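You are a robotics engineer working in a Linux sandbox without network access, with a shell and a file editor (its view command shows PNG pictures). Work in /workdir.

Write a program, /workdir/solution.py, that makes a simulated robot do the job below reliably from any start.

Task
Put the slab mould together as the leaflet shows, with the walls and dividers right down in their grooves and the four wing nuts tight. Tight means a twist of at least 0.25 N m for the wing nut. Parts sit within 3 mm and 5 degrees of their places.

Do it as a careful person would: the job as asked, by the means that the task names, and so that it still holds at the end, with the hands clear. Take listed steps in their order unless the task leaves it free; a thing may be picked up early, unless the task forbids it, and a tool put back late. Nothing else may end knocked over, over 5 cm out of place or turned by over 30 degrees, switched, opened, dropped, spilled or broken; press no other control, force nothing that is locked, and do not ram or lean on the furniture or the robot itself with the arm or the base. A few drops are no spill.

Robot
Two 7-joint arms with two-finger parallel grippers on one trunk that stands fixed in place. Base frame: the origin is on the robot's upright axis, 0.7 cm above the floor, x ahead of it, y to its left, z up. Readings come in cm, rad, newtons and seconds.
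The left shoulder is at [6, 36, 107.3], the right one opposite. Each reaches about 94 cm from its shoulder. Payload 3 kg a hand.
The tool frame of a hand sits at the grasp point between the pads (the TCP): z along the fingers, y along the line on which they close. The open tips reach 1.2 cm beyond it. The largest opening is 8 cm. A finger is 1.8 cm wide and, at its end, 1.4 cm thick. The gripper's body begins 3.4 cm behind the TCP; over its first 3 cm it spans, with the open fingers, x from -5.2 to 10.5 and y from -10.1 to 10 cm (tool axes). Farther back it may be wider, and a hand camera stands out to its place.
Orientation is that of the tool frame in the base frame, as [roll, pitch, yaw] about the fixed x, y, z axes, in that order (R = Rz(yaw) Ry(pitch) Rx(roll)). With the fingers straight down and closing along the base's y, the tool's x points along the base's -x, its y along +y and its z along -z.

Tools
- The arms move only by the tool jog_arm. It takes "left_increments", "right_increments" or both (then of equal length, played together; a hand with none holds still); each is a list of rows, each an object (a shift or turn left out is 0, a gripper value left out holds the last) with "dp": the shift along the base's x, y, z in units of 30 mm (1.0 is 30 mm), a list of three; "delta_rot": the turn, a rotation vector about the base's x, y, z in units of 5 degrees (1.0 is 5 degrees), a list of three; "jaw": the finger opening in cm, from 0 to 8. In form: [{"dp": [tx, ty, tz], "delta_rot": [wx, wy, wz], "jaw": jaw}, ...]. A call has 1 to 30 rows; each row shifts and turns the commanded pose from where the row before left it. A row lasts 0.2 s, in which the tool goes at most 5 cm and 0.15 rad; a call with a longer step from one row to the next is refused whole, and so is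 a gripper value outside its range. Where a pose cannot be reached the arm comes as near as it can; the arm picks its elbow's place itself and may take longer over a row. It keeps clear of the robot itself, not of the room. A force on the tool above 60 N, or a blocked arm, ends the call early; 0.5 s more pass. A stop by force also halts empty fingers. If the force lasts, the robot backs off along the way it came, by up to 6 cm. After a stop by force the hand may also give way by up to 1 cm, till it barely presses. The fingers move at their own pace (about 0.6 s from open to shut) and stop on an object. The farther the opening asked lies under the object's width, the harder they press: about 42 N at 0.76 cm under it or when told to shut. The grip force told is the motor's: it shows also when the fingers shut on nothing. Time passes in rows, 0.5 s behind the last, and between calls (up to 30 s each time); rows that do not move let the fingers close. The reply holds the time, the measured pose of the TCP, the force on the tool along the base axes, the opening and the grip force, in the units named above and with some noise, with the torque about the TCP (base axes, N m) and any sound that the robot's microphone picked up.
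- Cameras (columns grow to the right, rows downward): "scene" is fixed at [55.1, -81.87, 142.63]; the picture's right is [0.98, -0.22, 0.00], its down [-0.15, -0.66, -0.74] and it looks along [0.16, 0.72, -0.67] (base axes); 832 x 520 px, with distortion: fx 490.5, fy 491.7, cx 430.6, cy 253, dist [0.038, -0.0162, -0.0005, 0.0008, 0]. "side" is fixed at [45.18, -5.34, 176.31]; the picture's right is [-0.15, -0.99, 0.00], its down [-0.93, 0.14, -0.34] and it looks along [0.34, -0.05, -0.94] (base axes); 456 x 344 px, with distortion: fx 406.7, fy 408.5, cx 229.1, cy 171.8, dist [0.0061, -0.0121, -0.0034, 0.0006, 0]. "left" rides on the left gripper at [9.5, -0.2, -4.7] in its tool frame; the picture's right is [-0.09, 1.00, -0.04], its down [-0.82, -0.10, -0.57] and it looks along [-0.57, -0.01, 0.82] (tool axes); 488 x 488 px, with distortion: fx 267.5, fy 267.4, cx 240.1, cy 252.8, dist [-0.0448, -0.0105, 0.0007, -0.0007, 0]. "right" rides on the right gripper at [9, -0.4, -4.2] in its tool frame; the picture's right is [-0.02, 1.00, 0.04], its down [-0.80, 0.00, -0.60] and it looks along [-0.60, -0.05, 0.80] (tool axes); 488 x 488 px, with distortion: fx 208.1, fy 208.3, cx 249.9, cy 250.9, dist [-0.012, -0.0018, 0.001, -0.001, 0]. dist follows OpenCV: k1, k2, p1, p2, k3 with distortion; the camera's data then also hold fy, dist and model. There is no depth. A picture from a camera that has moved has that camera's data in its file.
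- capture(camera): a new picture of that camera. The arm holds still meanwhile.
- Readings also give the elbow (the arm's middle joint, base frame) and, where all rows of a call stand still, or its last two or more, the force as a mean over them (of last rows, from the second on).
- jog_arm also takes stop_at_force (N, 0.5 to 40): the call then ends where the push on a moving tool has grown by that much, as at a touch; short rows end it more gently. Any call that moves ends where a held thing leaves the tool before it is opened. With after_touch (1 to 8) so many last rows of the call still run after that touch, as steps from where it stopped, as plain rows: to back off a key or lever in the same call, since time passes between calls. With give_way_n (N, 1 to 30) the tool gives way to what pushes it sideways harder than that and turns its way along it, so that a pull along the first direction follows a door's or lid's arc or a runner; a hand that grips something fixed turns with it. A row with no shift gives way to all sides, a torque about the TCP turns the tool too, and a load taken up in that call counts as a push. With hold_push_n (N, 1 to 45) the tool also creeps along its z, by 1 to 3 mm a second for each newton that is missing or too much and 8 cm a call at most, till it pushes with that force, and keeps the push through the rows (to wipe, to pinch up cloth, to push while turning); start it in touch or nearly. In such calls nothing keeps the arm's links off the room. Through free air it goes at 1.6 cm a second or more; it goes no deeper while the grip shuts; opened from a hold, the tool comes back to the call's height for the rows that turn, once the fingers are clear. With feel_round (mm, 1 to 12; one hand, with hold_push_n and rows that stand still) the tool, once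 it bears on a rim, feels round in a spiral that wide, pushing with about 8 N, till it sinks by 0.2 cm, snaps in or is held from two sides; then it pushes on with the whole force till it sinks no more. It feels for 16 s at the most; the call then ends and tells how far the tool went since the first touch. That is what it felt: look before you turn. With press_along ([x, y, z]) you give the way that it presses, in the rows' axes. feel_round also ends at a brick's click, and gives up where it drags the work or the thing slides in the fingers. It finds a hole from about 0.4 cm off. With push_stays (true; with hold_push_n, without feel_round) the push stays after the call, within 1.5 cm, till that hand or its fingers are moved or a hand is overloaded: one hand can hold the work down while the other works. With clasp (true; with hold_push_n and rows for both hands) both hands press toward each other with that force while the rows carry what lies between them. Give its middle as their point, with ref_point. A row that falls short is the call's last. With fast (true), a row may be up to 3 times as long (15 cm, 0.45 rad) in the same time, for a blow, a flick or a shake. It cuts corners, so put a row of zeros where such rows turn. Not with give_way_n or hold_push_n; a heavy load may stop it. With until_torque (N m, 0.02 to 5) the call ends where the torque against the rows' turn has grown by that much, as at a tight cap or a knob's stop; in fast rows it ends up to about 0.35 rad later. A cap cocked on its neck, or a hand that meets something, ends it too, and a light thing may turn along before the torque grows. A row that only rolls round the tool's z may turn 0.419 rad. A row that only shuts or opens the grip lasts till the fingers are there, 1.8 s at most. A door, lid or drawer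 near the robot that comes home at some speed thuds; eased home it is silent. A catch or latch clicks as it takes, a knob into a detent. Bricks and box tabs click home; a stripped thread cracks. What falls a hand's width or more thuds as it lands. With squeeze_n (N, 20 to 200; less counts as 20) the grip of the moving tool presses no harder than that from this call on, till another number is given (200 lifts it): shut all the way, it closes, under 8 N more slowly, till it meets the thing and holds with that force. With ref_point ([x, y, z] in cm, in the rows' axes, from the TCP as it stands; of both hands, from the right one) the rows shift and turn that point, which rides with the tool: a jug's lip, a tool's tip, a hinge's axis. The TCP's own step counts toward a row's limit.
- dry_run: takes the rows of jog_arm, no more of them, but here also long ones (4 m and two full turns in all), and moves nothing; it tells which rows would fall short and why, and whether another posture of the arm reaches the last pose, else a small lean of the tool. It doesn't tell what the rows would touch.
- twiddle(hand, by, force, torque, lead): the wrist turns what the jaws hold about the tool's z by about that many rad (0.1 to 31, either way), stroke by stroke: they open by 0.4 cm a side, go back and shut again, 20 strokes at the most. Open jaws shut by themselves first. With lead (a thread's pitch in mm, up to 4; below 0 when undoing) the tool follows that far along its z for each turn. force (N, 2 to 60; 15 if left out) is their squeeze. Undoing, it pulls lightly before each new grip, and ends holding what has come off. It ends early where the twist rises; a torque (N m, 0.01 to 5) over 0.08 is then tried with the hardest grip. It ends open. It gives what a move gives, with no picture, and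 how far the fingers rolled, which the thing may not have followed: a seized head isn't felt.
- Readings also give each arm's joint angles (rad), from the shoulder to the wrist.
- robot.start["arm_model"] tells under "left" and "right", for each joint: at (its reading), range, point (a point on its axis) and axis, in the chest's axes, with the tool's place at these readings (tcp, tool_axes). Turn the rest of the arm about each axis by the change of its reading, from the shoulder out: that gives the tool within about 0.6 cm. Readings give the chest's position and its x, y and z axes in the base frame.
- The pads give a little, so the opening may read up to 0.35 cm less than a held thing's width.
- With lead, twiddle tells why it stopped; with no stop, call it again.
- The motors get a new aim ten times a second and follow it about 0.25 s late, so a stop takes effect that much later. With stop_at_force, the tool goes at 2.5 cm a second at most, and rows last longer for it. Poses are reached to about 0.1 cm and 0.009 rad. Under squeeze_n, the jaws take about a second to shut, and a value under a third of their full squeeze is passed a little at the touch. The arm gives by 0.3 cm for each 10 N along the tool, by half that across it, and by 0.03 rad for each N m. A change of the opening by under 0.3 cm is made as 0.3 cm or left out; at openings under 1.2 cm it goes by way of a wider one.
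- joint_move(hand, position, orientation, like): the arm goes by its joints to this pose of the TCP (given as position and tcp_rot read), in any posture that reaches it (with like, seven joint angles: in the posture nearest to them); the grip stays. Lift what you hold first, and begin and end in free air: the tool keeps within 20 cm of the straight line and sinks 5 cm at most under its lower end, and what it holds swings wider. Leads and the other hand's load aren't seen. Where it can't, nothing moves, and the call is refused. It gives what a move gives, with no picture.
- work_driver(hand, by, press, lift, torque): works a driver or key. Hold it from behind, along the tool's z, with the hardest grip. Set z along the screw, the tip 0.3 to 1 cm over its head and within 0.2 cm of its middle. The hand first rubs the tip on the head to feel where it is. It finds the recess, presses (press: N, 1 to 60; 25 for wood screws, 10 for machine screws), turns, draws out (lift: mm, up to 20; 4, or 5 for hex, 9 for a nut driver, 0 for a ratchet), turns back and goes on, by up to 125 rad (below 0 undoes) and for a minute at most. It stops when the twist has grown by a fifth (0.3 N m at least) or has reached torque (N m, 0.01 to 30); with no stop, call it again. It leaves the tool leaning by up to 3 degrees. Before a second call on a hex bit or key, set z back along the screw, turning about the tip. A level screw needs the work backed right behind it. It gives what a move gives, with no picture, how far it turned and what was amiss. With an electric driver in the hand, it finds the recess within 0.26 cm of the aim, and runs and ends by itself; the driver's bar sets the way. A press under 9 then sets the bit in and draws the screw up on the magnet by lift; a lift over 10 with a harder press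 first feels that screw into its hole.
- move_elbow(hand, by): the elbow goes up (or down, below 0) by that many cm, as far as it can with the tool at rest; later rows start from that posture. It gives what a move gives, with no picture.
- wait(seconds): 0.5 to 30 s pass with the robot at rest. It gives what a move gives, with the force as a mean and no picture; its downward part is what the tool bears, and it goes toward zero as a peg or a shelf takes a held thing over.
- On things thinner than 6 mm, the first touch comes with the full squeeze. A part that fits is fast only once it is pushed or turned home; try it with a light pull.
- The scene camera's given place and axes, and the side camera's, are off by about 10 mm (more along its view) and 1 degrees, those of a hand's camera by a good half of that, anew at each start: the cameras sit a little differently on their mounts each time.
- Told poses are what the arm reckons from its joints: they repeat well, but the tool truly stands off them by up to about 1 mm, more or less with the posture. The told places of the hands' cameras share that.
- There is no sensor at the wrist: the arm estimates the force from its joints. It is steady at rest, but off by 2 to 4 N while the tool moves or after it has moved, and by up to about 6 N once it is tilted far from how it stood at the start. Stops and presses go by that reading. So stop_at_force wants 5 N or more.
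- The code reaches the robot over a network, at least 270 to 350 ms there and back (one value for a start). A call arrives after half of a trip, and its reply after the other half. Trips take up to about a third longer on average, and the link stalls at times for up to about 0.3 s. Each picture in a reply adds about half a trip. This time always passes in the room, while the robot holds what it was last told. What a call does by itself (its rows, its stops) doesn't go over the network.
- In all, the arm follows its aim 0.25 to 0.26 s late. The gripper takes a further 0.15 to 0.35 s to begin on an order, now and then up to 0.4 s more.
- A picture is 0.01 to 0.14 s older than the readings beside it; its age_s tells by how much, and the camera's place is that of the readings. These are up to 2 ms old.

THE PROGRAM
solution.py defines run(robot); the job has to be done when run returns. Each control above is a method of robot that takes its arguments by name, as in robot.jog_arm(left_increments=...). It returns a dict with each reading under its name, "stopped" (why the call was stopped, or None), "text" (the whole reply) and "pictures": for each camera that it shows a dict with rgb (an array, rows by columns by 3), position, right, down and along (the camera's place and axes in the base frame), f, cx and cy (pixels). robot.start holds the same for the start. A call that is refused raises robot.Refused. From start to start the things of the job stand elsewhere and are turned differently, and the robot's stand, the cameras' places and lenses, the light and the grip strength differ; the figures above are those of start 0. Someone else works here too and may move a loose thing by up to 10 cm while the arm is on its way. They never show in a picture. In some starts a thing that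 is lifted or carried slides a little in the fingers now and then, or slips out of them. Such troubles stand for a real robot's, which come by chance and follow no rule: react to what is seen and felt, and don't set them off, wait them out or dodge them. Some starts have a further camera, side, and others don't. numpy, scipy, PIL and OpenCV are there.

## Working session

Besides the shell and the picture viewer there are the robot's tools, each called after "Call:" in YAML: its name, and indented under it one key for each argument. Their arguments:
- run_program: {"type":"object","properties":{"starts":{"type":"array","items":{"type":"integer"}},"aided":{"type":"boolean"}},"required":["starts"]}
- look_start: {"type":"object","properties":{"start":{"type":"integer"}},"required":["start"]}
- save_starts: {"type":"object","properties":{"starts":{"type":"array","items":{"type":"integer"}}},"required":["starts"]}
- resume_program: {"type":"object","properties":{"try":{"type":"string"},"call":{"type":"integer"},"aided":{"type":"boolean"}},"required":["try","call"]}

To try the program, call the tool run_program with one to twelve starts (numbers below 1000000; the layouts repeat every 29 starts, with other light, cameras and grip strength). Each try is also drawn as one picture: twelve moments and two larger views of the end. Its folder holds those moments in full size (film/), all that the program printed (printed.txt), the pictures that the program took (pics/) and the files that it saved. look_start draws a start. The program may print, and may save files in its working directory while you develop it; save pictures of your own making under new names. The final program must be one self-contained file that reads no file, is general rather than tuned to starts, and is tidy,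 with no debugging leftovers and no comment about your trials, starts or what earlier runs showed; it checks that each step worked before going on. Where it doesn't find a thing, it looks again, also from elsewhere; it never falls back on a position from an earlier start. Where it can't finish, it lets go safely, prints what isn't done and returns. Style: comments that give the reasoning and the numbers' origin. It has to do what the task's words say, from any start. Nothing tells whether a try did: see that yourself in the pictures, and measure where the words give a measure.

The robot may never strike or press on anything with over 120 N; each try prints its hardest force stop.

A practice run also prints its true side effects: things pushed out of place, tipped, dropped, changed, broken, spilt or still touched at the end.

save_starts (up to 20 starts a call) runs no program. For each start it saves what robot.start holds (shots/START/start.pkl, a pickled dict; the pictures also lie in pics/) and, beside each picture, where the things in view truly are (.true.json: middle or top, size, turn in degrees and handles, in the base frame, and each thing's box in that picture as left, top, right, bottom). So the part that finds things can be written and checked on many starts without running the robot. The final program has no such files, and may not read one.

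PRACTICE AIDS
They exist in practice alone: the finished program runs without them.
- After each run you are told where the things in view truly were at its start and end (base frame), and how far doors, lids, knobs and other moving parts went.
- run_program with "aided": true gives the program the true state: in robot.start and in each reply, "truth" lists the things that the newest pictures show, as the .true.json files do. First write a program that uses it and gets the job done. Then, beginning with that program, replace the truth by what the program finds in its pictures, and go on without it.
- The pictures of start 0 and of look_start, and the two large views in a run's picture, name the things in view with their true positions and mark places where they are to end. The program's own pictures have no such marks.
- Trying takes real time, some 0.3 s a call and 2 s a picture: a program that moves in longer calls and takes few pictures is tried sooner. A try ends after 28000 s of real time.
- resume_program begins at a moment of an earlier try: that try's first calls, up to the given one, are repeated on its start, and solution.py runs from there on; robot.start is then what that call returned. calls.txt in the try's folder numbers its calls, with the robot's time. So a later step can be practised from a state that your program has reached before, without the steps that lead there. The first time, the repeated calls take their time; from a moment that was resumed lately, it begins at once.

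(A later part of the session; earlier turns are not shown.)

Call:
run_program:
  starts: [146,147,148,150,151,153,155,159,160,161,162,163]
  aided: true

```text
start 146: the program ran to its end; ended at 2154 s after 734 calls; force stops 0; side effects: none; picture: runs/028_start146/film.png
truly, at the start (base frame, cm): slab mould base middle [73.9, -12.9, 79.2], turned 0.0 degrees; long mould wall middle [76.7, 29.0, 78.1], turned 173.0 degrees; short mould wall middle [81.1, 18.5, 78.1], turned 173.0 degrees; long white divider middle [70.3, -29.8, 77.8], turned 179.0 degrees; short blue divider middle [68.6, -38.6, 77.8], turned -173.0 degrees; clamp bar middle [70.0, -45.4, 76.1], turned 179.0 degrees; long mould wall middle [76.2, 24.3, 78.1], turned 173.0 degrees; short mould wall middle [80.6, 13.8, 78.1], turned -7.0 degrees; long white divider middle [68.1, -33.9, 77.8], turned 164.0 degrees; short blue divider middle [70.1, -41.7, 77.8], turned 179.0 degrees; clamp bar middle [70.0, -49.6, 76.1], turned 179.0 degrees; wing nut middle [68.8, 19.1, 76.5], turned 9.0 degrees; wing nut middle [68.7, 13.6, 76.5], turned 156.0 degrees; wing nut middle [62.1, 19.1, 76.2], turned -25.0 degrees; wing nut middle [62.4, 14.9, 76.5], turned -179.0 degrees; divider board middle [70.1, -39.2, 75.8], turned -91.0 degrees
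truly, at the end (base frame, cm): slab mould base middle [64.9, -3.2, 79.2], turned 0.0 degrees; long mould wall middle [64.9, -11.0, 79.0], turned 0.0 degrees; short mould wall middle [75.6, -3.3, 79.0], turned -90.0 degrees; long white divider middle [65.0, -5.6, 79.2], turned 180.0 degrees; short blue divider middle [68.4, -3.1, 79.2], turned -90.0 degrees; clamp bar middle [70.1, -43.6, 76.1], turned 179.0 degrees; long mould wall middle [65.0, 4.6, 79.0], turned 180.0 degrees; short mould wall middle [54.3, -3.1, 79.0], turned -90.0 degrees; long white divider middle [65.0, -0.7, 79.2], turned 180.0 degrees; short blue divider middle [61.6, -3.1, 79.2], turned -90.0 degrees; clamp bar middle [69.0, -46.8, 76.1], turned 180.0 degrees; wing nut middle [68.8, 18.6, 76.5], turned 8.0 degrees; wing nut middle [68.8, 13.1, 76.5], turned 156.0 degrees; wing nut middle [62.1, 18.5, 76.1], turned -5.0 degrees; wing nut middle [62.5, 13.4, 76.5], turned -178.0 degrees; divider board middle [70.1, -39.2, 75.8], turned -91.0 degrees
Trying again: the long wall slipped out of the fingers
Trying again: the left hand did not arrive: stopped in row 8 (left hand): the held thing left the tool; the commanded pose is now the measured one
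Trying again: the white divider slipped out of the fingers
Trying again: the fingers met something above the clamp bar
Trying again: the clamp bar slipped out of the fingers
Trying again: found no way to move the clamp bar
Trying again: found no way to move the clamp bar
Trying again: found no way to move the clamp bar
Trying again: found no way to move the clamp bar
Trying again: found no way to move the clamp bar
Trying again: found no way to move the clamp bar
Trying again: found no way to move the clamp bar
Trying again: found no way to move the clamp bar
Trying again: found no way to move the clamp bar
Trying again: found no way to move the clamp bar
Not done: clamp bar, 2 of 2 not in place
Not done: wing nut, 4 of 4 not in place

start 147: the program ran to its end; ended at 2267 s after 795 calls; force stops 0; side effects: none; picture: runs/028_start147/film.png
truly, at the start (base frame, cm): slab mould base middle [74.9, -2.9, 79.5], turned -89.0 degrees; long mould wall middle [77.3, 34.9, 78.4], turned -178.0 degrees; short mould wall middle [83.5, 24.9, 78.4], turned -178.0 degrees; long white divider middle [76.6, -24.8, 78.1], turned -176.0 degrees; short blue divider middle [79.0, -30.6, 78.1], turned -5.0 degrees; clamp bar middle [76.1, -40.2, 76.3], turned 172.0 degrees; long mould wall middle [77.5, 30.0, 78.4], turned -178.0 degrees; short mould wall middle [83.7, 20.1, 78.4], turned 2.0 degrees; long white divider middle [77.8, -28.3, 78.1], turned 1.0 degrees; short blue divider middle [76.7, -36.3, 78.1], turned 172.0 degrees; clamp bar middle [76.4, -44.3, 76.3], turned 175.0 degrees; wing nut middle [72.9, 23.1, 76.7], turned 116.0 degrees; wing nut middle [73.7, 14.8, 75.6], turned 104.0 degrees; wing nut middle [65.4, 23.9, 76.7],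 turned -172.0 degrees; wing nut middle [66.8, 17.9, 76.7], turned -144.0 degrees; divider board middle [77.0, -33.8, 76.0], turned -98.0 degrees
truly, at the end (base frame, cm): slab mould base middle [68.8, -6.1, 79.5], turned -90.0 degrees; long mould wall middle [76.9, -6.1, 79.3], turned 90.0 degrees; short mould wall middle [68.9, 4.8, 79.3], turned -180.0 degrees; long white divider middle [71.5, -6.1, 79.5], turned -90.0 degrees; short blue divider middle [68.9, -2.7, 79.5], turned -180.0 degrees; clamp bar middle [68.9, -17.0, 82.6], turned -180.0 degrees; long mould wall middle [60.8, -6.1, 79.3], turned -90.0 degrees; short mould wall middle [68.9, -17.0, 79.3], turned 0.0 degrees; long white divider middle [66.4, -6.1, 79.5], turned 90.0 degrees; short blue divider middle [68.9, -9.6, 79.5], turned 0.0 degrees; clamp bar middle [75.8, -40.5, 76.3], turned 173.0 degrees; wing nut middle [72.9, 23.1, 76.7], turned 116.0 degrees; wing nut middle [73.7, 14.8, 75.6], turned 104.0 degrees; wing nut middle [65.4, 23.9, 76.7], turned -172.0 degrees; wing nut middle [66.8, 17.9, 76.7], turned -144.0 degrees; wall board middle [77.6, 27.1, 76.0], turned -88.0 degrees
Trying again: the blue divider slipped out of the fingers
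Trying again: the clamp bar slipped out of the fingers
Trying again: the clamp bar does not go in
Trying again: the clamp bar does not go in
Trying again: found no way to move the clamp bar
Trying again: found no way to stand the clamp bar up
Trying again: found no way to move the clamp bar
Trying again: found no way to stand the clamp bar up
Trying again: found no way to move the clamp bar
Trying again: found no way to stand the clamp bar up
Trying again: found no way to move the clamp bar
Trying again: found no way to stand the clamp bar up
Trying again: found no way to move the clamp bar
Trying again: found no way to stand the clamp bar up
Not done: clamp bar, 2 of 2 not in place
Not done: wing nut, 4 of 4 not in place

start 148: the program ran to its end; ended at 1653 s after 364 calls; force stops 0; side effects: none; picture: runs/028_start148/film.png
truly, at the start (base frame, cm): slab mould base middle [77.9, -3.8, 78.2], turned -175.0 degrees; long mould wall middle [75.5, 34.1, 77.0], turned -166.0 degrees; short mould wall middle [83.7, 25.5, 77.0], turned -166.0 degrees; long white divider middle [72.3, -25.3, 76.7], turned -165.0 degrees; short blue divider middle [74.4, -33.3, 76.7], turned -166.0 degrees; clamp bar middle [75.5, -41.5, 74.9], turned -169.0 degrees; long mould wall middle [76.7, 29.3, 77.0], turned -166.0 degrees; short mould wall middle [84.9, 20.8, 77.0], turned 14.0 degrees; long white divider middle [74.8, -28.4, 76.7], turned -170.0 degrees; short blue divider middle [75.4, -37.2, 76.7], turned -165.0 degrees; clamp bar middle [85.9, -43.3, 74.9], turned -167.0 degrees; wing nut middle [71.3, 21.4, 75.3], turned 105.0 degrees; wing nut middle [73.5, 15.6, 75.0], turned 132.0 degrees; wing nut middle [67.3, 23.4, 75.3], turned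 -107.0 degrees; wing nut middle [64.7, 14.5, 75.0], turned 41.0 degrees; wall board middle [77.4, 26.5, 74.6], turned -76.0 degrees
truly, at the end (base frame, cm): slab mould base middle [65.9, -5.8, 78.2], turned -165.0 degrees; long mould wall middle [75.1, 30.5, 77.0], turned -166.0 degrees; short mould wall middle [83.7, 25.5, 77.0], turned -166.0 degrees; long white divider middle [72.3, -25.3, 76.7], turned -165.0 degrees; short blue divider middle [74.4, -33.3, 76.7], turned -166.0 degrees; clamp bar middle [75.5, -41.5, 74.9], turned -169.0 degrees; long mould wall middle [76.8, 29.0, 77.1], turned -166.0 degrees; short mould wall middle [84.9, 20.7, 77.0], turned 14.0 degrees; long white divider middle [74.8, -28.4, 76.7], turned -170.0 degrees; short blue divider middle [75.4, -37.2, 76.7], turned -165.0 degrees; clamp bar middle [85.9, -43.3, 74.9], turned -167.0 degrees; wing nut middle [71.3, 21.3, 75.3], turned 105.0 degrees; wing nut middle [73.4, 15.7, 75.0], turned 132.0 degrees; wing nut middle [67.3, 23.4, 75.3], turned -107.0 degrees; wing nut middle [64.9, 14.6, 75.0], turned 41.0 degrees; divider board middle [74.8, -34.8, 74.6], turned -75.0 degrees
Trying again: the long wall slipped out of the fingers
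Trying again: found no way to move the long wall
Trying again: found no way to move the long wall
Trying again: found no way to move the long wall
Trying again: found no way to move the long wall
Trying again: found no way to move the long wall
Trying again: found no way to move the long wall
Trying again: found no way to move the long wall
Trying again: found no way to move the long wall
Trying again: found no way to move the long wall
Trying again: found no way to move the long wall
Trying again: found no way to move the long wall
Trying again: found no way to move the long wall
Trying again: found no way to move the long wall
Not done: long wall, 2 of 2 not in place
Not done: short wall, 2 of 2 not in place
Not done: white divider, 2 of 2 not in place
Not done: blue divider, 2 of 2 not in place
Not done: clamp bar, 2 of 2 not in place
Not done: wing nut, 4 of 4 not in place

start 150: the program ran to its end; ended at 3561 s after 1364 calls; force stops 0; side effects: none; picture: runs/028_start150/film.png
truly, at the start (base frame, cm): slab mould base middle [75.2, -1.2, 77.6], turned -78.0 degrees; long mould wall middle [70.7, 37.2, 76.5], turned 177.0 degrees; short mould wall middle [75.8, 27.3, 76.5], turned 177.0 degrees; long white divider middle [74.4, -22.5, 76.2], turned -161.0 degrees; short blue divider middle [76.9, -29.8, 76.2], turned -161.0 degrees; clamp bar middle [77.8, -37.1, 74.5], turned -162.0 degrees; long mould wall middle [70.5, 32.6, 76.5], turned 177.0 degrees; short mould wall middle [75.5, 22.6, 76.5], turned -3.0 degrees; long white divider middle [74.8, -28.1, 76.2], turned -160.0 degrees; short blue divider middle [77.6, -32.4, 76.2], turned -162.0 degrees; clamp bar middle [79.3, -40.9, 74.5], turned -165.0 degrees;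 wing nut middle [64.0, 25.2, 74.9], turned -62.0 degrees; wing nut middle [65.6, 17.6, 73.9], turned -145.0 degrees; wing nut middle [52.6, 24.3, 73.9], turned -55.0 degrees; wing nut middle [56.1, 16.5, 73.9], turned -156.0 degrees; wall board middle [70.3, 29.8, 74.2], turned -93.0 degrees
truly, at the end (base frame, cm): slab mould base middle [67.4, -3.1, 77.6], turned -79.0 degrees; long mould wall middle [60.0, -4.6, 77.4], turned -78.0 degrees; short mould wall middle [69.5, -13.3, 77.4], turned 11.0 degrees; long white divider middle [65.1, -3.5, 77.6], turned -79.0 degrees; short blue divider middle [66.9, 0.2, 77.6], turned -168.0 degrees; clamp bar middle [65.4, 7.1, 80.5], turned -168.0 degrees; long mould wall middle [75.0, -1.5, 77.4], turned 101.0 degrees; short mould wall middle [65.4, 7.2, 77.4], turned -169.0 degrees; long white divider middle [69.8, -2.6, 77.6], turned -79.0 degrees; short blue divider middle [68.1, -6.3, 77.6], turned -169.0 degrees; clamp bar middle [69.6, -13.2, 80.5], turned -168.0 degrees; wing nut middle [60.2, -15.2, 82.1], turned -59.0 degrees; wing nut middle [78.9, -11.4, 82.1], turned 114.0 degrees; wing nut middle [56.0, 5.2, 82.1], turned -57.0 degrees; wing nut middle [74.7, 9.0, 82.1], turned -10.0 degrees; wall board middle [70.7, 29.1, 74.2], turned -92.0 degrees
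Trying again: the long wall slipped out of the fingers
Trying again: found no way to move the long wall
Trying again: the fingers missed the long wall
Trying again: the fingers missed the long wall
Trying again: the long wall has moved
Trying again: the white divider slipped out of the fingers
Trying again: the blue divider slipped out of the fingers
Trying again: the clamp bar slipped out of the fingers
Trying again: the right hand did not arrive: stopped in row 8 (right hand): the held thing left the tool; the commanded pose is now the measured one

start 151: the program ran to its end; ended at 4320 s after 1691 calls; force stops 0; side effects: none; picture: runs/028_start151/film.png
truly, at the start (base frame, cm): slab mould base middle [77.1, -1.5, 77.9], turned -75.0 degrees; long mould wall middle [71.1, 34.4, 76.8], turned -168.0 degrees; short mould wall middle [78.9, 25.8, 76.8], turned -168.0 degrees; long white divider middle [76.1, -22.6, 76.4], turned -162.0 degrees; short blue divider middle [77.8, -29.2, 76.4], turned 16.0 degrees; clamp bar middle [81.1, -37.8, 74.7], turned -162.0 degrees; long mould wall middle [72.1, 29.7, 76.8], turned -168.0 degrees; short mould wall middle [79.9, 21.1, 76.8], turned 12.0 degrees; long white divider middle [77.4, -26.5, 76.4], turned -162.0 degrees; short blue divider middle [80.9, -35.2, 76.4], turned -162.0 degrees; clamp bar middle [85.7, -41.7, 74.7], turned -171.0 degrees; wing nut middle [66.8, 20.8, 75.1], turned -6.0 degrees; wing nut middle [67.9, 15.6, 74.8], turned 85.0 degrees; wing nut middle [57.1, 24.6, 74.2], turned 125.0 degrees; wing nut middle [61.9, 20.7, 74.8], turned 107.0 degrees; wall board middle [72.7, 26.9, 74.4], turned -78.0 degrees
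truly, at the end (base frame, cm): slab mould base middle [64.5, -5.7, 77.9], turned -77.0 degrees; long mould wall middle [72.2, -3.9, 77.6], turned 103.0 degrees; short mould wall middle [66.9, -16.2, 77.6], turned 13.0 degrees; long white divider middle [66.9, -5.2, 77.9], turned -77.0 degrees; short blue divider middle [65.3, -9.1, 77.9], turned 14.0 degrees; clamp bar middle [66.9, -16.3, 81.0], turned -167.0 degrees; long mould wall middle [56.7, -7.4, 77.6], turned -77.0 degrees; short mould wall middle [62.1, 4.9, 77.6], turned -167.0 degrees; long white divider middle [62.1, -6.3, 77.9], turned -77.0 degrees; short blue divider middle [63.7, -2.4, 77.9], turned 13.0 degrees; clamp bar middle [62.0, 4.8, 80.9], turned -167.0 degrees; wing nut middle [57.2, -18.4, 82.6], turned -2.0 degrees; wing nut middle [71.7, 7.1, 82.6], turned 26.0 degrees; wing nut middle [52.4, 2.7, 82.6], turned -126.0 degrees; wing nut middle [87.5, 52.3, 74.3], turned 130.0 degrees; wall board middle [76.1, 23.3, 74.4], turned -85.0 degrees
Trying again: the short wall slipped out of the fingers
Trying again: the short wall has moved
Trying again: the short wall has moved
Trying again: the blue divider slipped out of the fingers
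Trying again: the blue divider slipped out of the fingers
Trying again: the clamp bar slipped out of the fingers
Trying again: the fingers missed the clamp bar
Trying again: the clamp bar has moved
Trying again: the wing nut slipped out of the fingers
Trying again: the fingers missed the wing nut
Trying again: the left hand did not arrive: stopped in row 10 (left hand): the held thing left the tool; the commanded pose is now the measured one
Trying again: the fingers met something above the wing nut
Trying again: the fingers met something above the wing nut
Trying again: found no way to move the wing nut
Trying again: found no way to move the wing nut
Not done: wing nut, 1 of 4 not in place
Not done: wing nut, 3 not known to be tight

start 153: the program ran to its end; ended at 2036 s after 707 calls; force stops 0; side effects: none; picture: runs/028_start153/film.png
truly, at the start (base frame, cm): slab mould base middle [74.1, 7.3, 78.3], turned 98.0 degrees; long mould wall middle [73.1, 46.9, 77.2], turned -173.0 degrees; short mould wall middle [79.9, 37.7, 77.2], turned -173.0 degrees; long white divider middle [74.3, -13.5, 76.9], turned -172.0 degrees; short blue divider middle [74.3, -22.7, 76.9], turned -2.0 degrees; clamp bar middle [76.1, -28.8, 75.2], turned 177.0 degrees; long mould wall middle [73.6, 42.2, 77.2], turned -173.0 degrees; short mould wall middle [80.5, 33.0, 77.2], turned 7.0 degrees; long white divider middle [75.1, -17.6, 76.9], turned 177.0 degrees; short blue divider middle [74.7, -25.6, 76.9], turned 177.0 degrees; clamp bar middle [75.0, -33.2, 75.2], turned 175.0 degrees; wing nut middle [68.8, 37.7, 75.6], turned -47.0 degrees; wing nut middle [67.9, 31.5, 75.6], turned -3.0 degrees; wing nut middle [57.1, 37.6, 74.4], turned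 -161.0 degrees; wing nut middle [58.8, 30.2, 74.5], turned 156.0 degrees; divider board middle [74.8, -23.1, 74.9], turned -93.0 degrees
truly, at the end (base frame, cm): slab mould base middle [63.2, 7.3, 78.3], turned 98.0 degrees; long mould wall middle [71.0, 8.3, 78.1], turned 98.0 degrees; short mould wall middle [61.6, 17.9, 78.1], turned -172.0 degrees; long white divider middle [61.4, 7.3, 80.7], turned -86.0 degrees; short blue divider middle [74.3, -22.7, 76.9], turned -2.0 degrees; clamp bar middle [76.1, -28.8, 75.2], turned 177.0 degrees; long mould wall middle [55.3, 6.1, 78.1], turned -82.0 degrees; short mould wall middle [64.8, -3.4, 78.1], turned 8.0 degrees; long white divider middle [65.7, 7.6, 78.3], turned -82.0 degrees; short blue divider middle [74.7, -25.6, 76.9], turned 177.0 degrees; clamp bar middle [75.0, -33.2, 75.2], turned 175.0 degrees; wing nut middle [68.8, 37.6, 75.6], turned -47.0 degrees; wing nut middle [67.9, 31.5, 75.6], turned -3.0 degrees; wing nut middle [57.1, 37.6, 74.4], turned -161.0 degrees; wing nut middle [58.8, 30.2, 74.5], turned 156.0 degrees; wall board middle [74.0, 39.4, 74.9], turned -83.0 degrees
Trying again: the short wall slipped out of the fingers
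Trying again: the white divider is not in its place
Trying again: the white divider slipped out of the fingers
Trying again: no white divider is to be seen
Trying again: no white divider is to be seen
Trying again: no white divider is to be seen
Trying again: no white divider is to be seen
Trying again: no white divider is to be seen
Trying again: no white divider is to be seen
Trying again: no white divider is to be seen
Trying again: no white divider is to be seen
Trying again: no white divider is to be seen
Trying again: no white divider is to be seen
Trying again: no white divider is to be seen
Not done: white divider, 1 of 2 not in place
Not done: blue divider, 2 of 2 not in place
Not done: clamp bar, 2 of 2 not in place
Not done: wing nut, 4 of 4 not in place

start 155: the program ran to its end; ended at 3014 s after 1188 calls; force stops 0; side effects: none; picture: runs/028_start155/film.png
truly, at the start (base frame, cm): slab mould base middle [81.6, 12.9, 77.9], turned -95.0 degrees; long mould wall middle [79.6, 49.2, 76.7], turned -179.0 degrees; short mould wall middle [86.2, 40.8, 76.7], turned -179.0 degrees; long white divider middle [80.9, -11.3, 76.4], turned -153.0 degrees; short blue divider middle [83.5, -18.2, 76.4], turned 13.0 degrees; clamp bar middle [83.8, -25.8, 74.6], turned -171.0 degrees; long mould wall middle [79.7, 44.2, 76.7], turned -179.0 degrees; short mould wall middle [85.9, 34.0, 76.7], turned 1.0 degrees; long white divider middle [83.9, -14.5, 76.4], turned -163.0 degrees; short blue divider middle [84.9, -20.5, 76.4], turned -174.0 degrees; clamp bar middle [86.1, -30.5, 74.6], turned -168.0 degrees; wing nut middle [72.0, 37.1, 75.0], turned 45.0 degrees; wing nut middle [70.7, 31.9, 74.7], turned -167.0 degrees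; wing nut middle [66.6, 38.2, 75.0], turned 165.0 degrees; wing nut middle [64.1, 29.5, 73.9], turned 170.0 degrees; wall board middle [79.8, 41.2, 74.3], turned -89.0 degrees
truly, at the end (base frame, cm): slab mould base middle [65.9, 8.2, 77.7], turned -90.0 degrees; long mould wall middle [74.0, 8.2, 77.6], turned 90.0 degrees; short mould wall middle [66.0, -3.0, 77.5], turned 0.0 degrees; long white divider middle [63.3, 8.1, 77.7], turned -90.0 degrees; short blue divider middle [65.8, 11.7, 77.7], turned -180.0 degrees; clamp bar middle [65.9, -3.0, 80.9], turned -180.0 degrees; long mould wall middle [57.1, 8.2, 77.3], turned -90.0 degrees; short mould wall middle [65.8, 19.4, 77.5], turned -180.0 degrees; long white divider middle [68.4, 8.1, 77.8], turned -90.0 degrees; short blue divider middle [65.9, 4.5, 77.7], turned -180.0 degrees; clamp bar middle [65.7, 19.3, 80.9], turned -180.0 degrees; wing nut middle [75.9, 19.4, 82.8], turned 36.0 degrees; wing nut middle [76.0, -2.9, 82.8], turned -21.0 degrees; wing nut middle [55.6, -3.0, 82.4], turned -74.0 degrees; wing nut middle [55.5, 19.3, 82.5], turned 126.0 degrees; wall board middle [79.8, 41.2, 74.3], turned -89.0 degrees
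Trying again: the long wall slipped out of the fingers
Trying again: the short wall is not in its place
Trying again: the short wall slipped out of the fingers
Trying again: the blue divider slipped out of the fingers

start 159: the program ran to its end; ended at 2349 s after 978 calls; force stops 0; side effects: none; picture: runs/028_start159/film.png
truly, at the start (base frame, cm): slab mould base middle [75.7, 5.1, 78.7], turned -79.0 degrees; long mould wall middle [74.4, 42.0, 77.6], turned -175.0 degrees; short mould wall middle [81.0, 32.3, 77.6], turned -175.0 degrees; long white divider middle [77.9, -17.3, 77.2], turned 177.0 degrees; short blue divider middle [76.1, -27.2, 77.2], turned -179.0 degrees; clamp bar middle [78.5, -33.1, 75.5], turned -4.0 degrees; long mould wall middle [74.8, 37.2, 77.6], turned -175.0 degrees; short mould wall middle [82.8, 27.6, 77.6], turned 5.0 degrees; long white divider middle [77.7, -21.4, 77.2], turned 177.0 degrees; short blue divider middle [77.4, -29.5, 77.2], turned 177.0 degrees; clamp bar middle [75.4, -38.0, 75.5], turned 180.0 degrees; wing nut middle [68.6, 32.2, 75.9], turned -44.0 degrees; wing nut middle [69.5, 23.3, 74.8], turned 150.0 degrees; wing nut middle [59.2, 32.4, 75.0], turned 107.0 degrees; wing nut middle [66.2, 25.8, 75.6], turned 90.0 degrees; wall board middle [75.0, 34.3, 75.1], turned -85.0 degrees
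truly, at the end (base frame, cm): slab mould base middle [65.6, 2.9, 78.7], turned -84.0 degrees; long mould wall middle [73.6, 3.9, 78.4], turned 96.0 degrees; short mould wall middle [64.4, 13.8, 78.4], turned -173.0 degrees; long white divider middle [63.2, 2.6, 78.7], turned -84.0 degrees; short blue divider middle [65.2, 6.3, 78.7], turned -173.0 degrees; clamp bar middle [66.9, -7.9, 81.8], turned 6.0 degrees; long mould wall middle [57.7, 2.0, 78.4], turned -84.0 degrees; short mould wall middle [66.9, -7.9, 78.4], turned 7.0 degrees; long white divider middle [68.2, 3.2, 78.7], turned -84.0 degrees; short blue divider middle [66.0, -0.6, 78.7], turned -174.0 degrees; clamp bar middle [64.4, 13.8, 81.8], turned -173.0 degrees; wing nut middle [56.9, -9.0, 83.5], turned 5.0 degrees; wing nut middle [69.0, 23.0, 74.8], turned 154.0 degrees; wing nut middle [74.3, 14.9, 83.4], turned 31.0 degrees; wing nut middle [72.5, 32.2, 75.4], turned 122.0 degrees; wall board middle [74.3, 34.1, 75.1], turned -85.0 degrees
Trying again: the long wall slipped out of the fingers
Trying again: the blue divider slipped out of the fingers
Trying again: the clamp bar slipped out of the fingers
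Trying again: the wing nut has moved
Trying again: the fingers missed the wing nut
Trying again: the fingers missed the wing nut
Trying again: the fingers missed the wing nut
Trying again: the fingers missed the wing nut
Trying again: the fingers missed the wing nut
Trying again: the fingers missed the wing nut
Trying again: the fingers missed the wing nut
Trying again: the fingers missed the wing nut
Trying again: the fingers missed the wing nut
Trying again: the fingers missed the wing nut
Trying again: the fingers missed the wing nut
Not done: wing nut, 2 of 4 not in place
Not done: wing nut, 2 not known to be tight

start 160: the program ran to its end; ended at 2433 s after 912 calls; force stops 1, the hardest at 60 N; side effects: none; picture: runs/028_start160/film.png
truly, at the start (base frame, cm): slab mould base middle [77.9, 7.5, 78.7], turned -91.0 degrees; long mould wall middle [72.9, 45.7, 77.5], turned -171.0 degrees; short mould wall middle [80.6, 36.1, 77.5], turned -171.0 degrees; long white divider middle [76.6, -13.8, 77.2], turned 157.0 degrees; short blue divider middle [75.9, -24.6, 77.2], turned 165.0 degrees; clamp bar middle [74.3, -31.0, 75.4], turned 165.0 degrees; long mould wall middle [73.7, 40.7, 77.5], turned -171.0 degrees; short mould wall middle [81.4, 31.1, 77.5], turned 9.0 degrees; long white divider middle [77.0, -18.7, 77.2], turned 168.0 degrees; short blue divider middle [75.2, -27.0, 77.2], turned 168.0 degrees; clamp bar middle [73.4, -35.4, 75.4], turned 168.0 degrees; wing nut middle [70.7, 33.6, 75.8], turned 95.0 degrees; wing nut middle [67.6, 29.3, 75.8], turned -178.0 degrees; wing nut middle [60.5, 31.9, 75.8], turned -107.0 degrees; wing nut middle [67.0, 25.9, 75.5], turned -6.0 degrees; wall board middle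 [74.2, 37.7, 75.0], turned -81.0 degrees
truly, at the end (base frame, cm): slab mould base middle [65.4, 7.4, 78.7], turned -90.0 degrees; long mould wall middle [73.8, 7.4, 78.5], turned 90.0 degrees; short mould wall middle [65.5, 18.8, 78.5], turned 180.0 degrees; long white divider middle [62.9, 7.4, 78.7], turned 90.0 degrees; short blue divider middle [65.5, 11.0, 78.7], turned 180.0 degrees; clamp bar middle [74.3, -30.8, 75.4], turned 165.0 degrees; long mould wall middle [57.0, 7.4, 78.5], turned -90.0 degrees; short mould wall middle [65.4, -4.0, 78.5], turned 0.0 degrees; long white divider middle [68.1, 7.4, 78.7], turned -90.0 degrees; short blue divider middle [65.4, 3.8, 78.7], turned 180.0 degrees; clamp bar middle [65.6, -1.9, 81.9], turned 168.0 degrees; wing nut middle [69.1, 30.2, 75.5], turned 157.0 degrees; wing nut middle [66.1, 28.5, 75.8], turned 125.0 degrees; wing nut middle [60.5, 31.9, 75.8], turned -107.0 degrees; wing nut middle [67.2, 24.0, 74.5], turned -12.0 degrees; wall board middle [74.2, 37.7, 75.0], turned -81.0 degrees
Trying again: the short wall slipped out of the fingers
Trying again: the left hand did not arrive: stopped in row 5 (left hand): the held thing left the tool; the commanded pose is now the measured one
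Trying again: found no way to stand the short wall up
Trying again: found no way to stand the short wall up
Trying again: found no way to stand the short wall up
Trying again: found no way to stand the short wall up
Trying again: found no way to stand the short wall up
Trying again: found no way to stand the short wall up
Trying again: found no way to stand the short wall up
Trying again: found no way to stand the short wall up
Trying again: the blue divider slipped out of the fingers
Trying again: the clamp bar slipped out of the fingers
Trying again: the clamp bar does not go in
Trying again: the clamp bar does not go in
Trying again: the clamp bar does not go in
Not done: clamp bar, 2 of 2 not in place
Not done: wing nut, 4 of 4 not in place

start 161: the program ran to its end; ended at 3156 s after 1328 calls; force stops 0; side effects: none; picture: runs/028_start161/film.png
truly, at the start (base frame, cm): slab mould base middle [73.0, -9.1, 77.7], turned 78.0 degrees; long mould wall middle [75.6, 28.8, 76.6], turned -172.0 degrees; short mould wall middle [82.8, 19.6, 76.6], turned -172.0 degrees; long white divider middle [71.8, -28.8, 76.2], turned 160.0 degrees; short blue divider middle [67.8, -38.4, 76.2], turned 160.0 degrees; clamp bar middle [66.0, -44.8, 74.5], turned -17.0 degrees; long mould wall middle [76.3, 24.0, 76.6], turned -172.0 degrees; short mould wall middle [83.4, 14.9, 76.6], turned 8.0 degrees; long white divider middle [70.2, -34.5, 76.2], turned -6.0 degrees; short blue divider middle [67.1, -40.6, 76.2], turned 156.0 degrees; clamp bar middle [64.5, -50.3, 74.5], turned 162.0 degrees; wing nut middle [70.1, 19.3, 74.9], turned -83.0 degrees; wing nut middle [67.7, 10.6, 74.6], turned 121.0 degrees; wing nut middle [67.3, 15.1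, 74.9], turned 13.0 degrees; wing nut middle [60.0, 13.7, 73.8], turned 177.0 degrees; divider board middle [67.3, -39.9, 74.2], turned -110.0 degrees
truly, at the end (base frame, cm): slab mould base middle [62.0, -6.9, 77.7], turned 78.0 degrees; long mould wall middle [69.7, -8.6, 77.4], turned 78.0 degrees; short mould wall middle [64.3, 3.6, 77.4], turned 168.0 degrees; long white divider middle [64.5, -7.4, 77.7], turned -102.0 degrees; short blue divider middle [61.3, -10.3, 77.7], turned 168.0 degrees; clamp bar middle [59.7, -17.6, 80.8], turned -12.0 degrees; long mould wall middle [54.2, -5.3, 77.4], turned -102.0 degrees; short mould wall middle [59.7, -17.6, 77.4], turned -12.0 degrees; long white divider middle [59.6, -6.4, 77.7], turned 78.0 degrees; short blue divider middle [62.7, -3.5, 77.7], turned 168.0 degrees; clamp bar middle [64.3, 3.6, 80.8], turned 168.0 degrees; wing nut middle [50.0, -15.5, 82.4], turned -79.0 degrees; wing nut middle [69.4, -19.6, 82.4], turned -129.0 degrees; wing nut middle [74.0, 1.6, 82.4], turned -100.0 degrees; wing nut middle [54.5, 5.7, 82.4], turned 114.0 degrees; divider board middle [67.3, -39.9, 74.2], turned -110.0 degrees
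Trying again: the short wall slipped out of the fingers
Trying again: the blue divider slipped out of the fingers
Trying again: the clamp bar slipped out of the fingers
Trying again: the fingers met something above the wing nut
Trying again: the fingers missed the wing nut
Trying again: the fingers missed the wing nut

start 162: the program ran to its end; ended at 1924 s after 678 calls; force stops 0; side effects: none; picture: runs/028_start162/film.png
truly, at the start (base frame, cm): slab mould base middle [73.4, -4.1, 78.8], turned -3.0 degrees; long mould wall middle [73.3, 35.9, 77.7], turned 172.0 degrees; short mould wall middle [77.5, 25.2, 77.7], turned 172.0 degrees; long white divider middle [77.6, -23.3, 77.4], turned -176.0 degrees; short blue divider middle [75.9, -31.4, 77.4], turned 8.0 degrees; clamp bar middle [74.1, -39.4, 75.7], turned 176.0 degrees; long mould wall middle [72.6, 31.2, 77.7], turned 172.0 degrees; short mould wall middle [76.9, 20.4, 77.7], turned -8.0 degrees; long white divider middle [76.3, -27.4, 77.4], turned -177.0 degrees; short blue divider middle [75.5, -35.4, 77.4], turned 175.0 degrees; clamp bar middle [74.7, -43.4, 75.7], turned 175.0 degrees; wing nut middle [67.7, 26.4, 75.8], turned -96.0 degrees; wing nut middle [64.8, 23.9, 76.0], turned 130.0 degrees; wing nut middle [55.7, 25.5, 75.0], turned 107.0 degrees; wing nut middle [63.6, 15.7, 75.0], turned -175.0 degrees; wall board middle [72.2, 28.3, 75.3], turned -98.0 degrees
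truly, at the end (base frame, cm): slab mould base middle [65.4, -0.2, 78.8], turned -3.0 degrees; long mould wall middle [65.0, -8.1, 78.6], turned -3.0 degrees; short mould wall middle [76.2, -0.7, 78.6], turned 87.0 degrees; long white divider middle [74.4, -16.4, 74.5], turned -178.0 degrees; short blue divider middle [75.7, -34.1, 77.4], turned 14.0 degrees; clamp bar middle [74.6, -42.2, 75.7], turned -179.0 degrees; long mould wall middle [65.9, 7.7, 78.6], turned 177.0 degrees; short mould wall middle [54.7, 0.4, 78.6], turned -93.0 degrees; long white divider middle [65.2, -2.7, 78.8], turned 177.0 degrees; short blue divider middle [75.7, -38.1, 77.4], turned 180.0 degrees; clamp bar middle [75.6, -46.2, 75.7], turned 180.0 degrees; wing nut middle [67.7, 26.6, 75.7], turned -96.0 degrees; wing nut middle [64.8, 23.9, 76.0], turned 130.0 degrees; wing nut middle [55.7, 25.5, 75.0], turned 107.0 degrees; wing nut middle [63.6, 15.7, 75.0], turned -175.0 degrees; wall board middle [72.2, 28.4, 75.3], turned -98.0 degrees
Trying again: the short wall slipped out of the fingers
Trying again: the white divider slipped out of the fingers
Trying again: found no way to move the white divider
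Trying again: found no way to move the white divider
Trying again: the fingers missed the white divider
Trying again: found no way to move the white divider
Trying again: found no way to move the white divider
Not done: white divider, 1 of 2 not in place
Not done: blue divider, 2 of 2 not in place
Not done: clamp bar, 2 of 2 not in place
Not done: wing nut, 4 of 4 not in place

start 163: the program ran to its end; ended at 2048 s after 717 calls; force stops 0; side effects: none; picture: runs/028_start163/film.png
truly, at the start (base frame, cm): slab mould base middle [78.2, 8.7, 77.7], turned -94.0 degrees; long mould wall middle [77.1, 45.1, 76.5], turned 178.0 degrees; short mould wall middle [83.4, 34.7, 76.5], turned 178.0 degrees; long white divider middle [76.7, -12.0, 76.2], turned -174.0 degrees; short blue divider middle [77.4, -17.9, 76.2], turned -174.0 degrees; clamp bar middle [75.3, -27.9, 74.5], turned 176.0 degrees; long mould wall middle [76.8, 40.2, 76.5], turned 178.0 degrees; short mould wall middle [83.3, 29.8, 76.5], turned -2.0 degrees; long white divider middle [77.1, -16.0, 76.2], turned -174.0 degrees; short blue divider middle [78.5, -22.2, 76.2], turned 180.0 degrees; clamp bar middle [83.4, -33.0, 74.5], turned 177.0 degrees; wing nut middle [68.8, 36.9, 74.9], turned -56.0 degrees; wing nut middle [70.8, 27.4, 74.0], turned 177.0 degrees; wing nut middle [63.3, 36.2, 74.6], turned 5.0 degrees; wing nut middle [63.3, 32.6, 74.9], turned -180.0 degrees; divider board middle [77.6, -21.6, 74.1], turned -84.0 degrees
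truly, at the end (base frame, cm): slab mould base middle [65.9, 6.8, 77.7], turned -93.0 degrees; long mould wall middle [57.3, 7.3, 77.5], turned -93.0 degrees; short mould wall middle [66.5, 17.6, 77.4], turned 177.0 degrees; long white divider middle [63.4, 6.9, 77.7], turned -93.0 degrees; short blue divider middle [66.4, 3.4, 79.9], turned -3.0 degrees; clamp bar middle [75.3, -27.9, 74.5], turned 176.0 degrees; long mould wall middle [74.4, 6.3, 77.5], turned 87.0 degrees; short mould wall middle [65.3, -4.1, 77.4], turned -3.0 degrees; long white divider middle [60.2, 5.7, 78.1], turned 84.0 degrees; short blue divider middle [78.5, -22.2, 76.2], turned 180.0 degrees; clamp bar middle [83.4, -33.0, 74.5], turned 177.0 degrees; wing nut middle [67.0, 34.0, 74.6], turned -110.0 degrees; wing nut middle [70.8, 27.8, 74.0], turned 178.0 degrees; wing nut middle [63.3, 35.2, 74.4], turned 1.0 degrees; wing nut middle [63.3, 33.3, 74.9], turned 180.0 degrees; wall board middle [76.8, 37.9, 74.1], turned -93.0 degrees
Trying again: the long wall slipped out of the fingers
Trying again: the fingers missed the long wall
Trying again: the short wall slipped out of the fingers
Trying again: the right hand did not arrive: stopped in row 8 (right hand): the held thing left the tool; the commanded pose is now the measured one
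Trying again: the white divider slipped out of the fingers
Trying again: no white divider is to be seen
Trying again: no white divider is to be seen
Trying again: no white divider is to be seen
Trying again: the blue divider does not go in
Trying again: no free way for the right hand
Trying again: no free way for the right hand
Trying again: no free way for the right hand
Trying again: no free way for the right hand
Trying again: no free way for the right hand
Trying again: no free way for the right hand
Not done: blue divider, 2 of 2 not in place
Not done: clamp bar, 2 of 2 not in place
Not done: wing nut, 4 of 4 not in place
```

```bash
cd /workdir && ls && ls src dev runs | head -150 && wc -l src/*.py
```

```text
build.sh
dev
lg.sh
pics
resume.sh
runs
shots
solution.py
src
start0
dev:
at.py
cal.pkl
cal0.py
calls.py
collect1.py
collect2.py
cp.py
drops.py
e1.py
e2.py
e3.py
e4.py
e5.py
e6.py
e7.py
ed.py
fallen.py
fit.py
geo.py
kin.py
lay.png
lay.py
lib0.py
m0.png
m1.png
m2.png
main.py
meas1.py
meas2.py
meas3.py
mont.py
mount0.pkl
nutpicks.py
nutview.py
off.py
plans.py
plans_dbg.py
replay.py
scene010_start0.pkl
scene010_start1.pkl
scene010_start10.pkl
scene010_start12.pkl
scene010_start13.pkl
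scene010_start14.pkl
scene010_start16.pkl
scene010_start25.pkl
scene010_start3.pkl
scene010_start4.pkl
scene010_start6.pkl
scene010_start7.pkl
scene014_start11.pkl
scene014_start15.pkl
scene014_start2.pkl
scene014_start8.pkl
scene014_start9.pkl
scene020_start34.pkl
scene020_start46.pkl
scene020_start47.pkl
scene020_start48.pkl
scene020_start49.pkl
scene020_start50.pkl
scene020_start51.pkl
scene020_start52.pkl
scene020_start53.pkl
scene020_start55.pkl
scene020_start56.pkl
scene020_start57.pkl
scene022_start29.pkl
scene022_start33.pkl
scene022_start36.pkl
scene022_start40.pkl
scene022_start43.pkl
scene022_start75.pkl
scene022_start77.pkl
scenes.py
smoke.py
summ.py
t1.py
t2.py
tfall.py
tfall2.py
two.sh
v.png
v2.png
view.py
vis0.py
wrap.py
x1.py
x2.py
x3.py
x4.py
x5.py
x6.py
x7.py
x8.py

runs:
003_start0
004_start0
005_start0
006_start0
007_start0
008_start0
009_start0
010_start0
010_start1
010_start10
010_start12
010_start13
010_start14
010_start16
010_start25
010_start3
010_start4
010_start6
010_start7
011_start16
012_start1
012_start14
012_start16
012_start6
013_start1
013_start16
014_start1
014_start11
014_start15
014_start16
014_start2
014_start5
014_start8
014_start9
015_start1
016_start1
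017_start9
018_start1
019_start1
020_start34
020_start46
020_start47
020_start48
020_start49
020_start50
020_start51
020_start52
020_start53
020_start55
020_start56
020_start57
021_start1
   100 src/a_geom.py
   179 src/b1_shapes.py
   212 src/b2_view.py
   381 src/b3_search.py
   255 src/c_arm.py
   268 src/d_scene.py
   395 src/e_handling.py
   571 src/f_job.py
  2361 total
```

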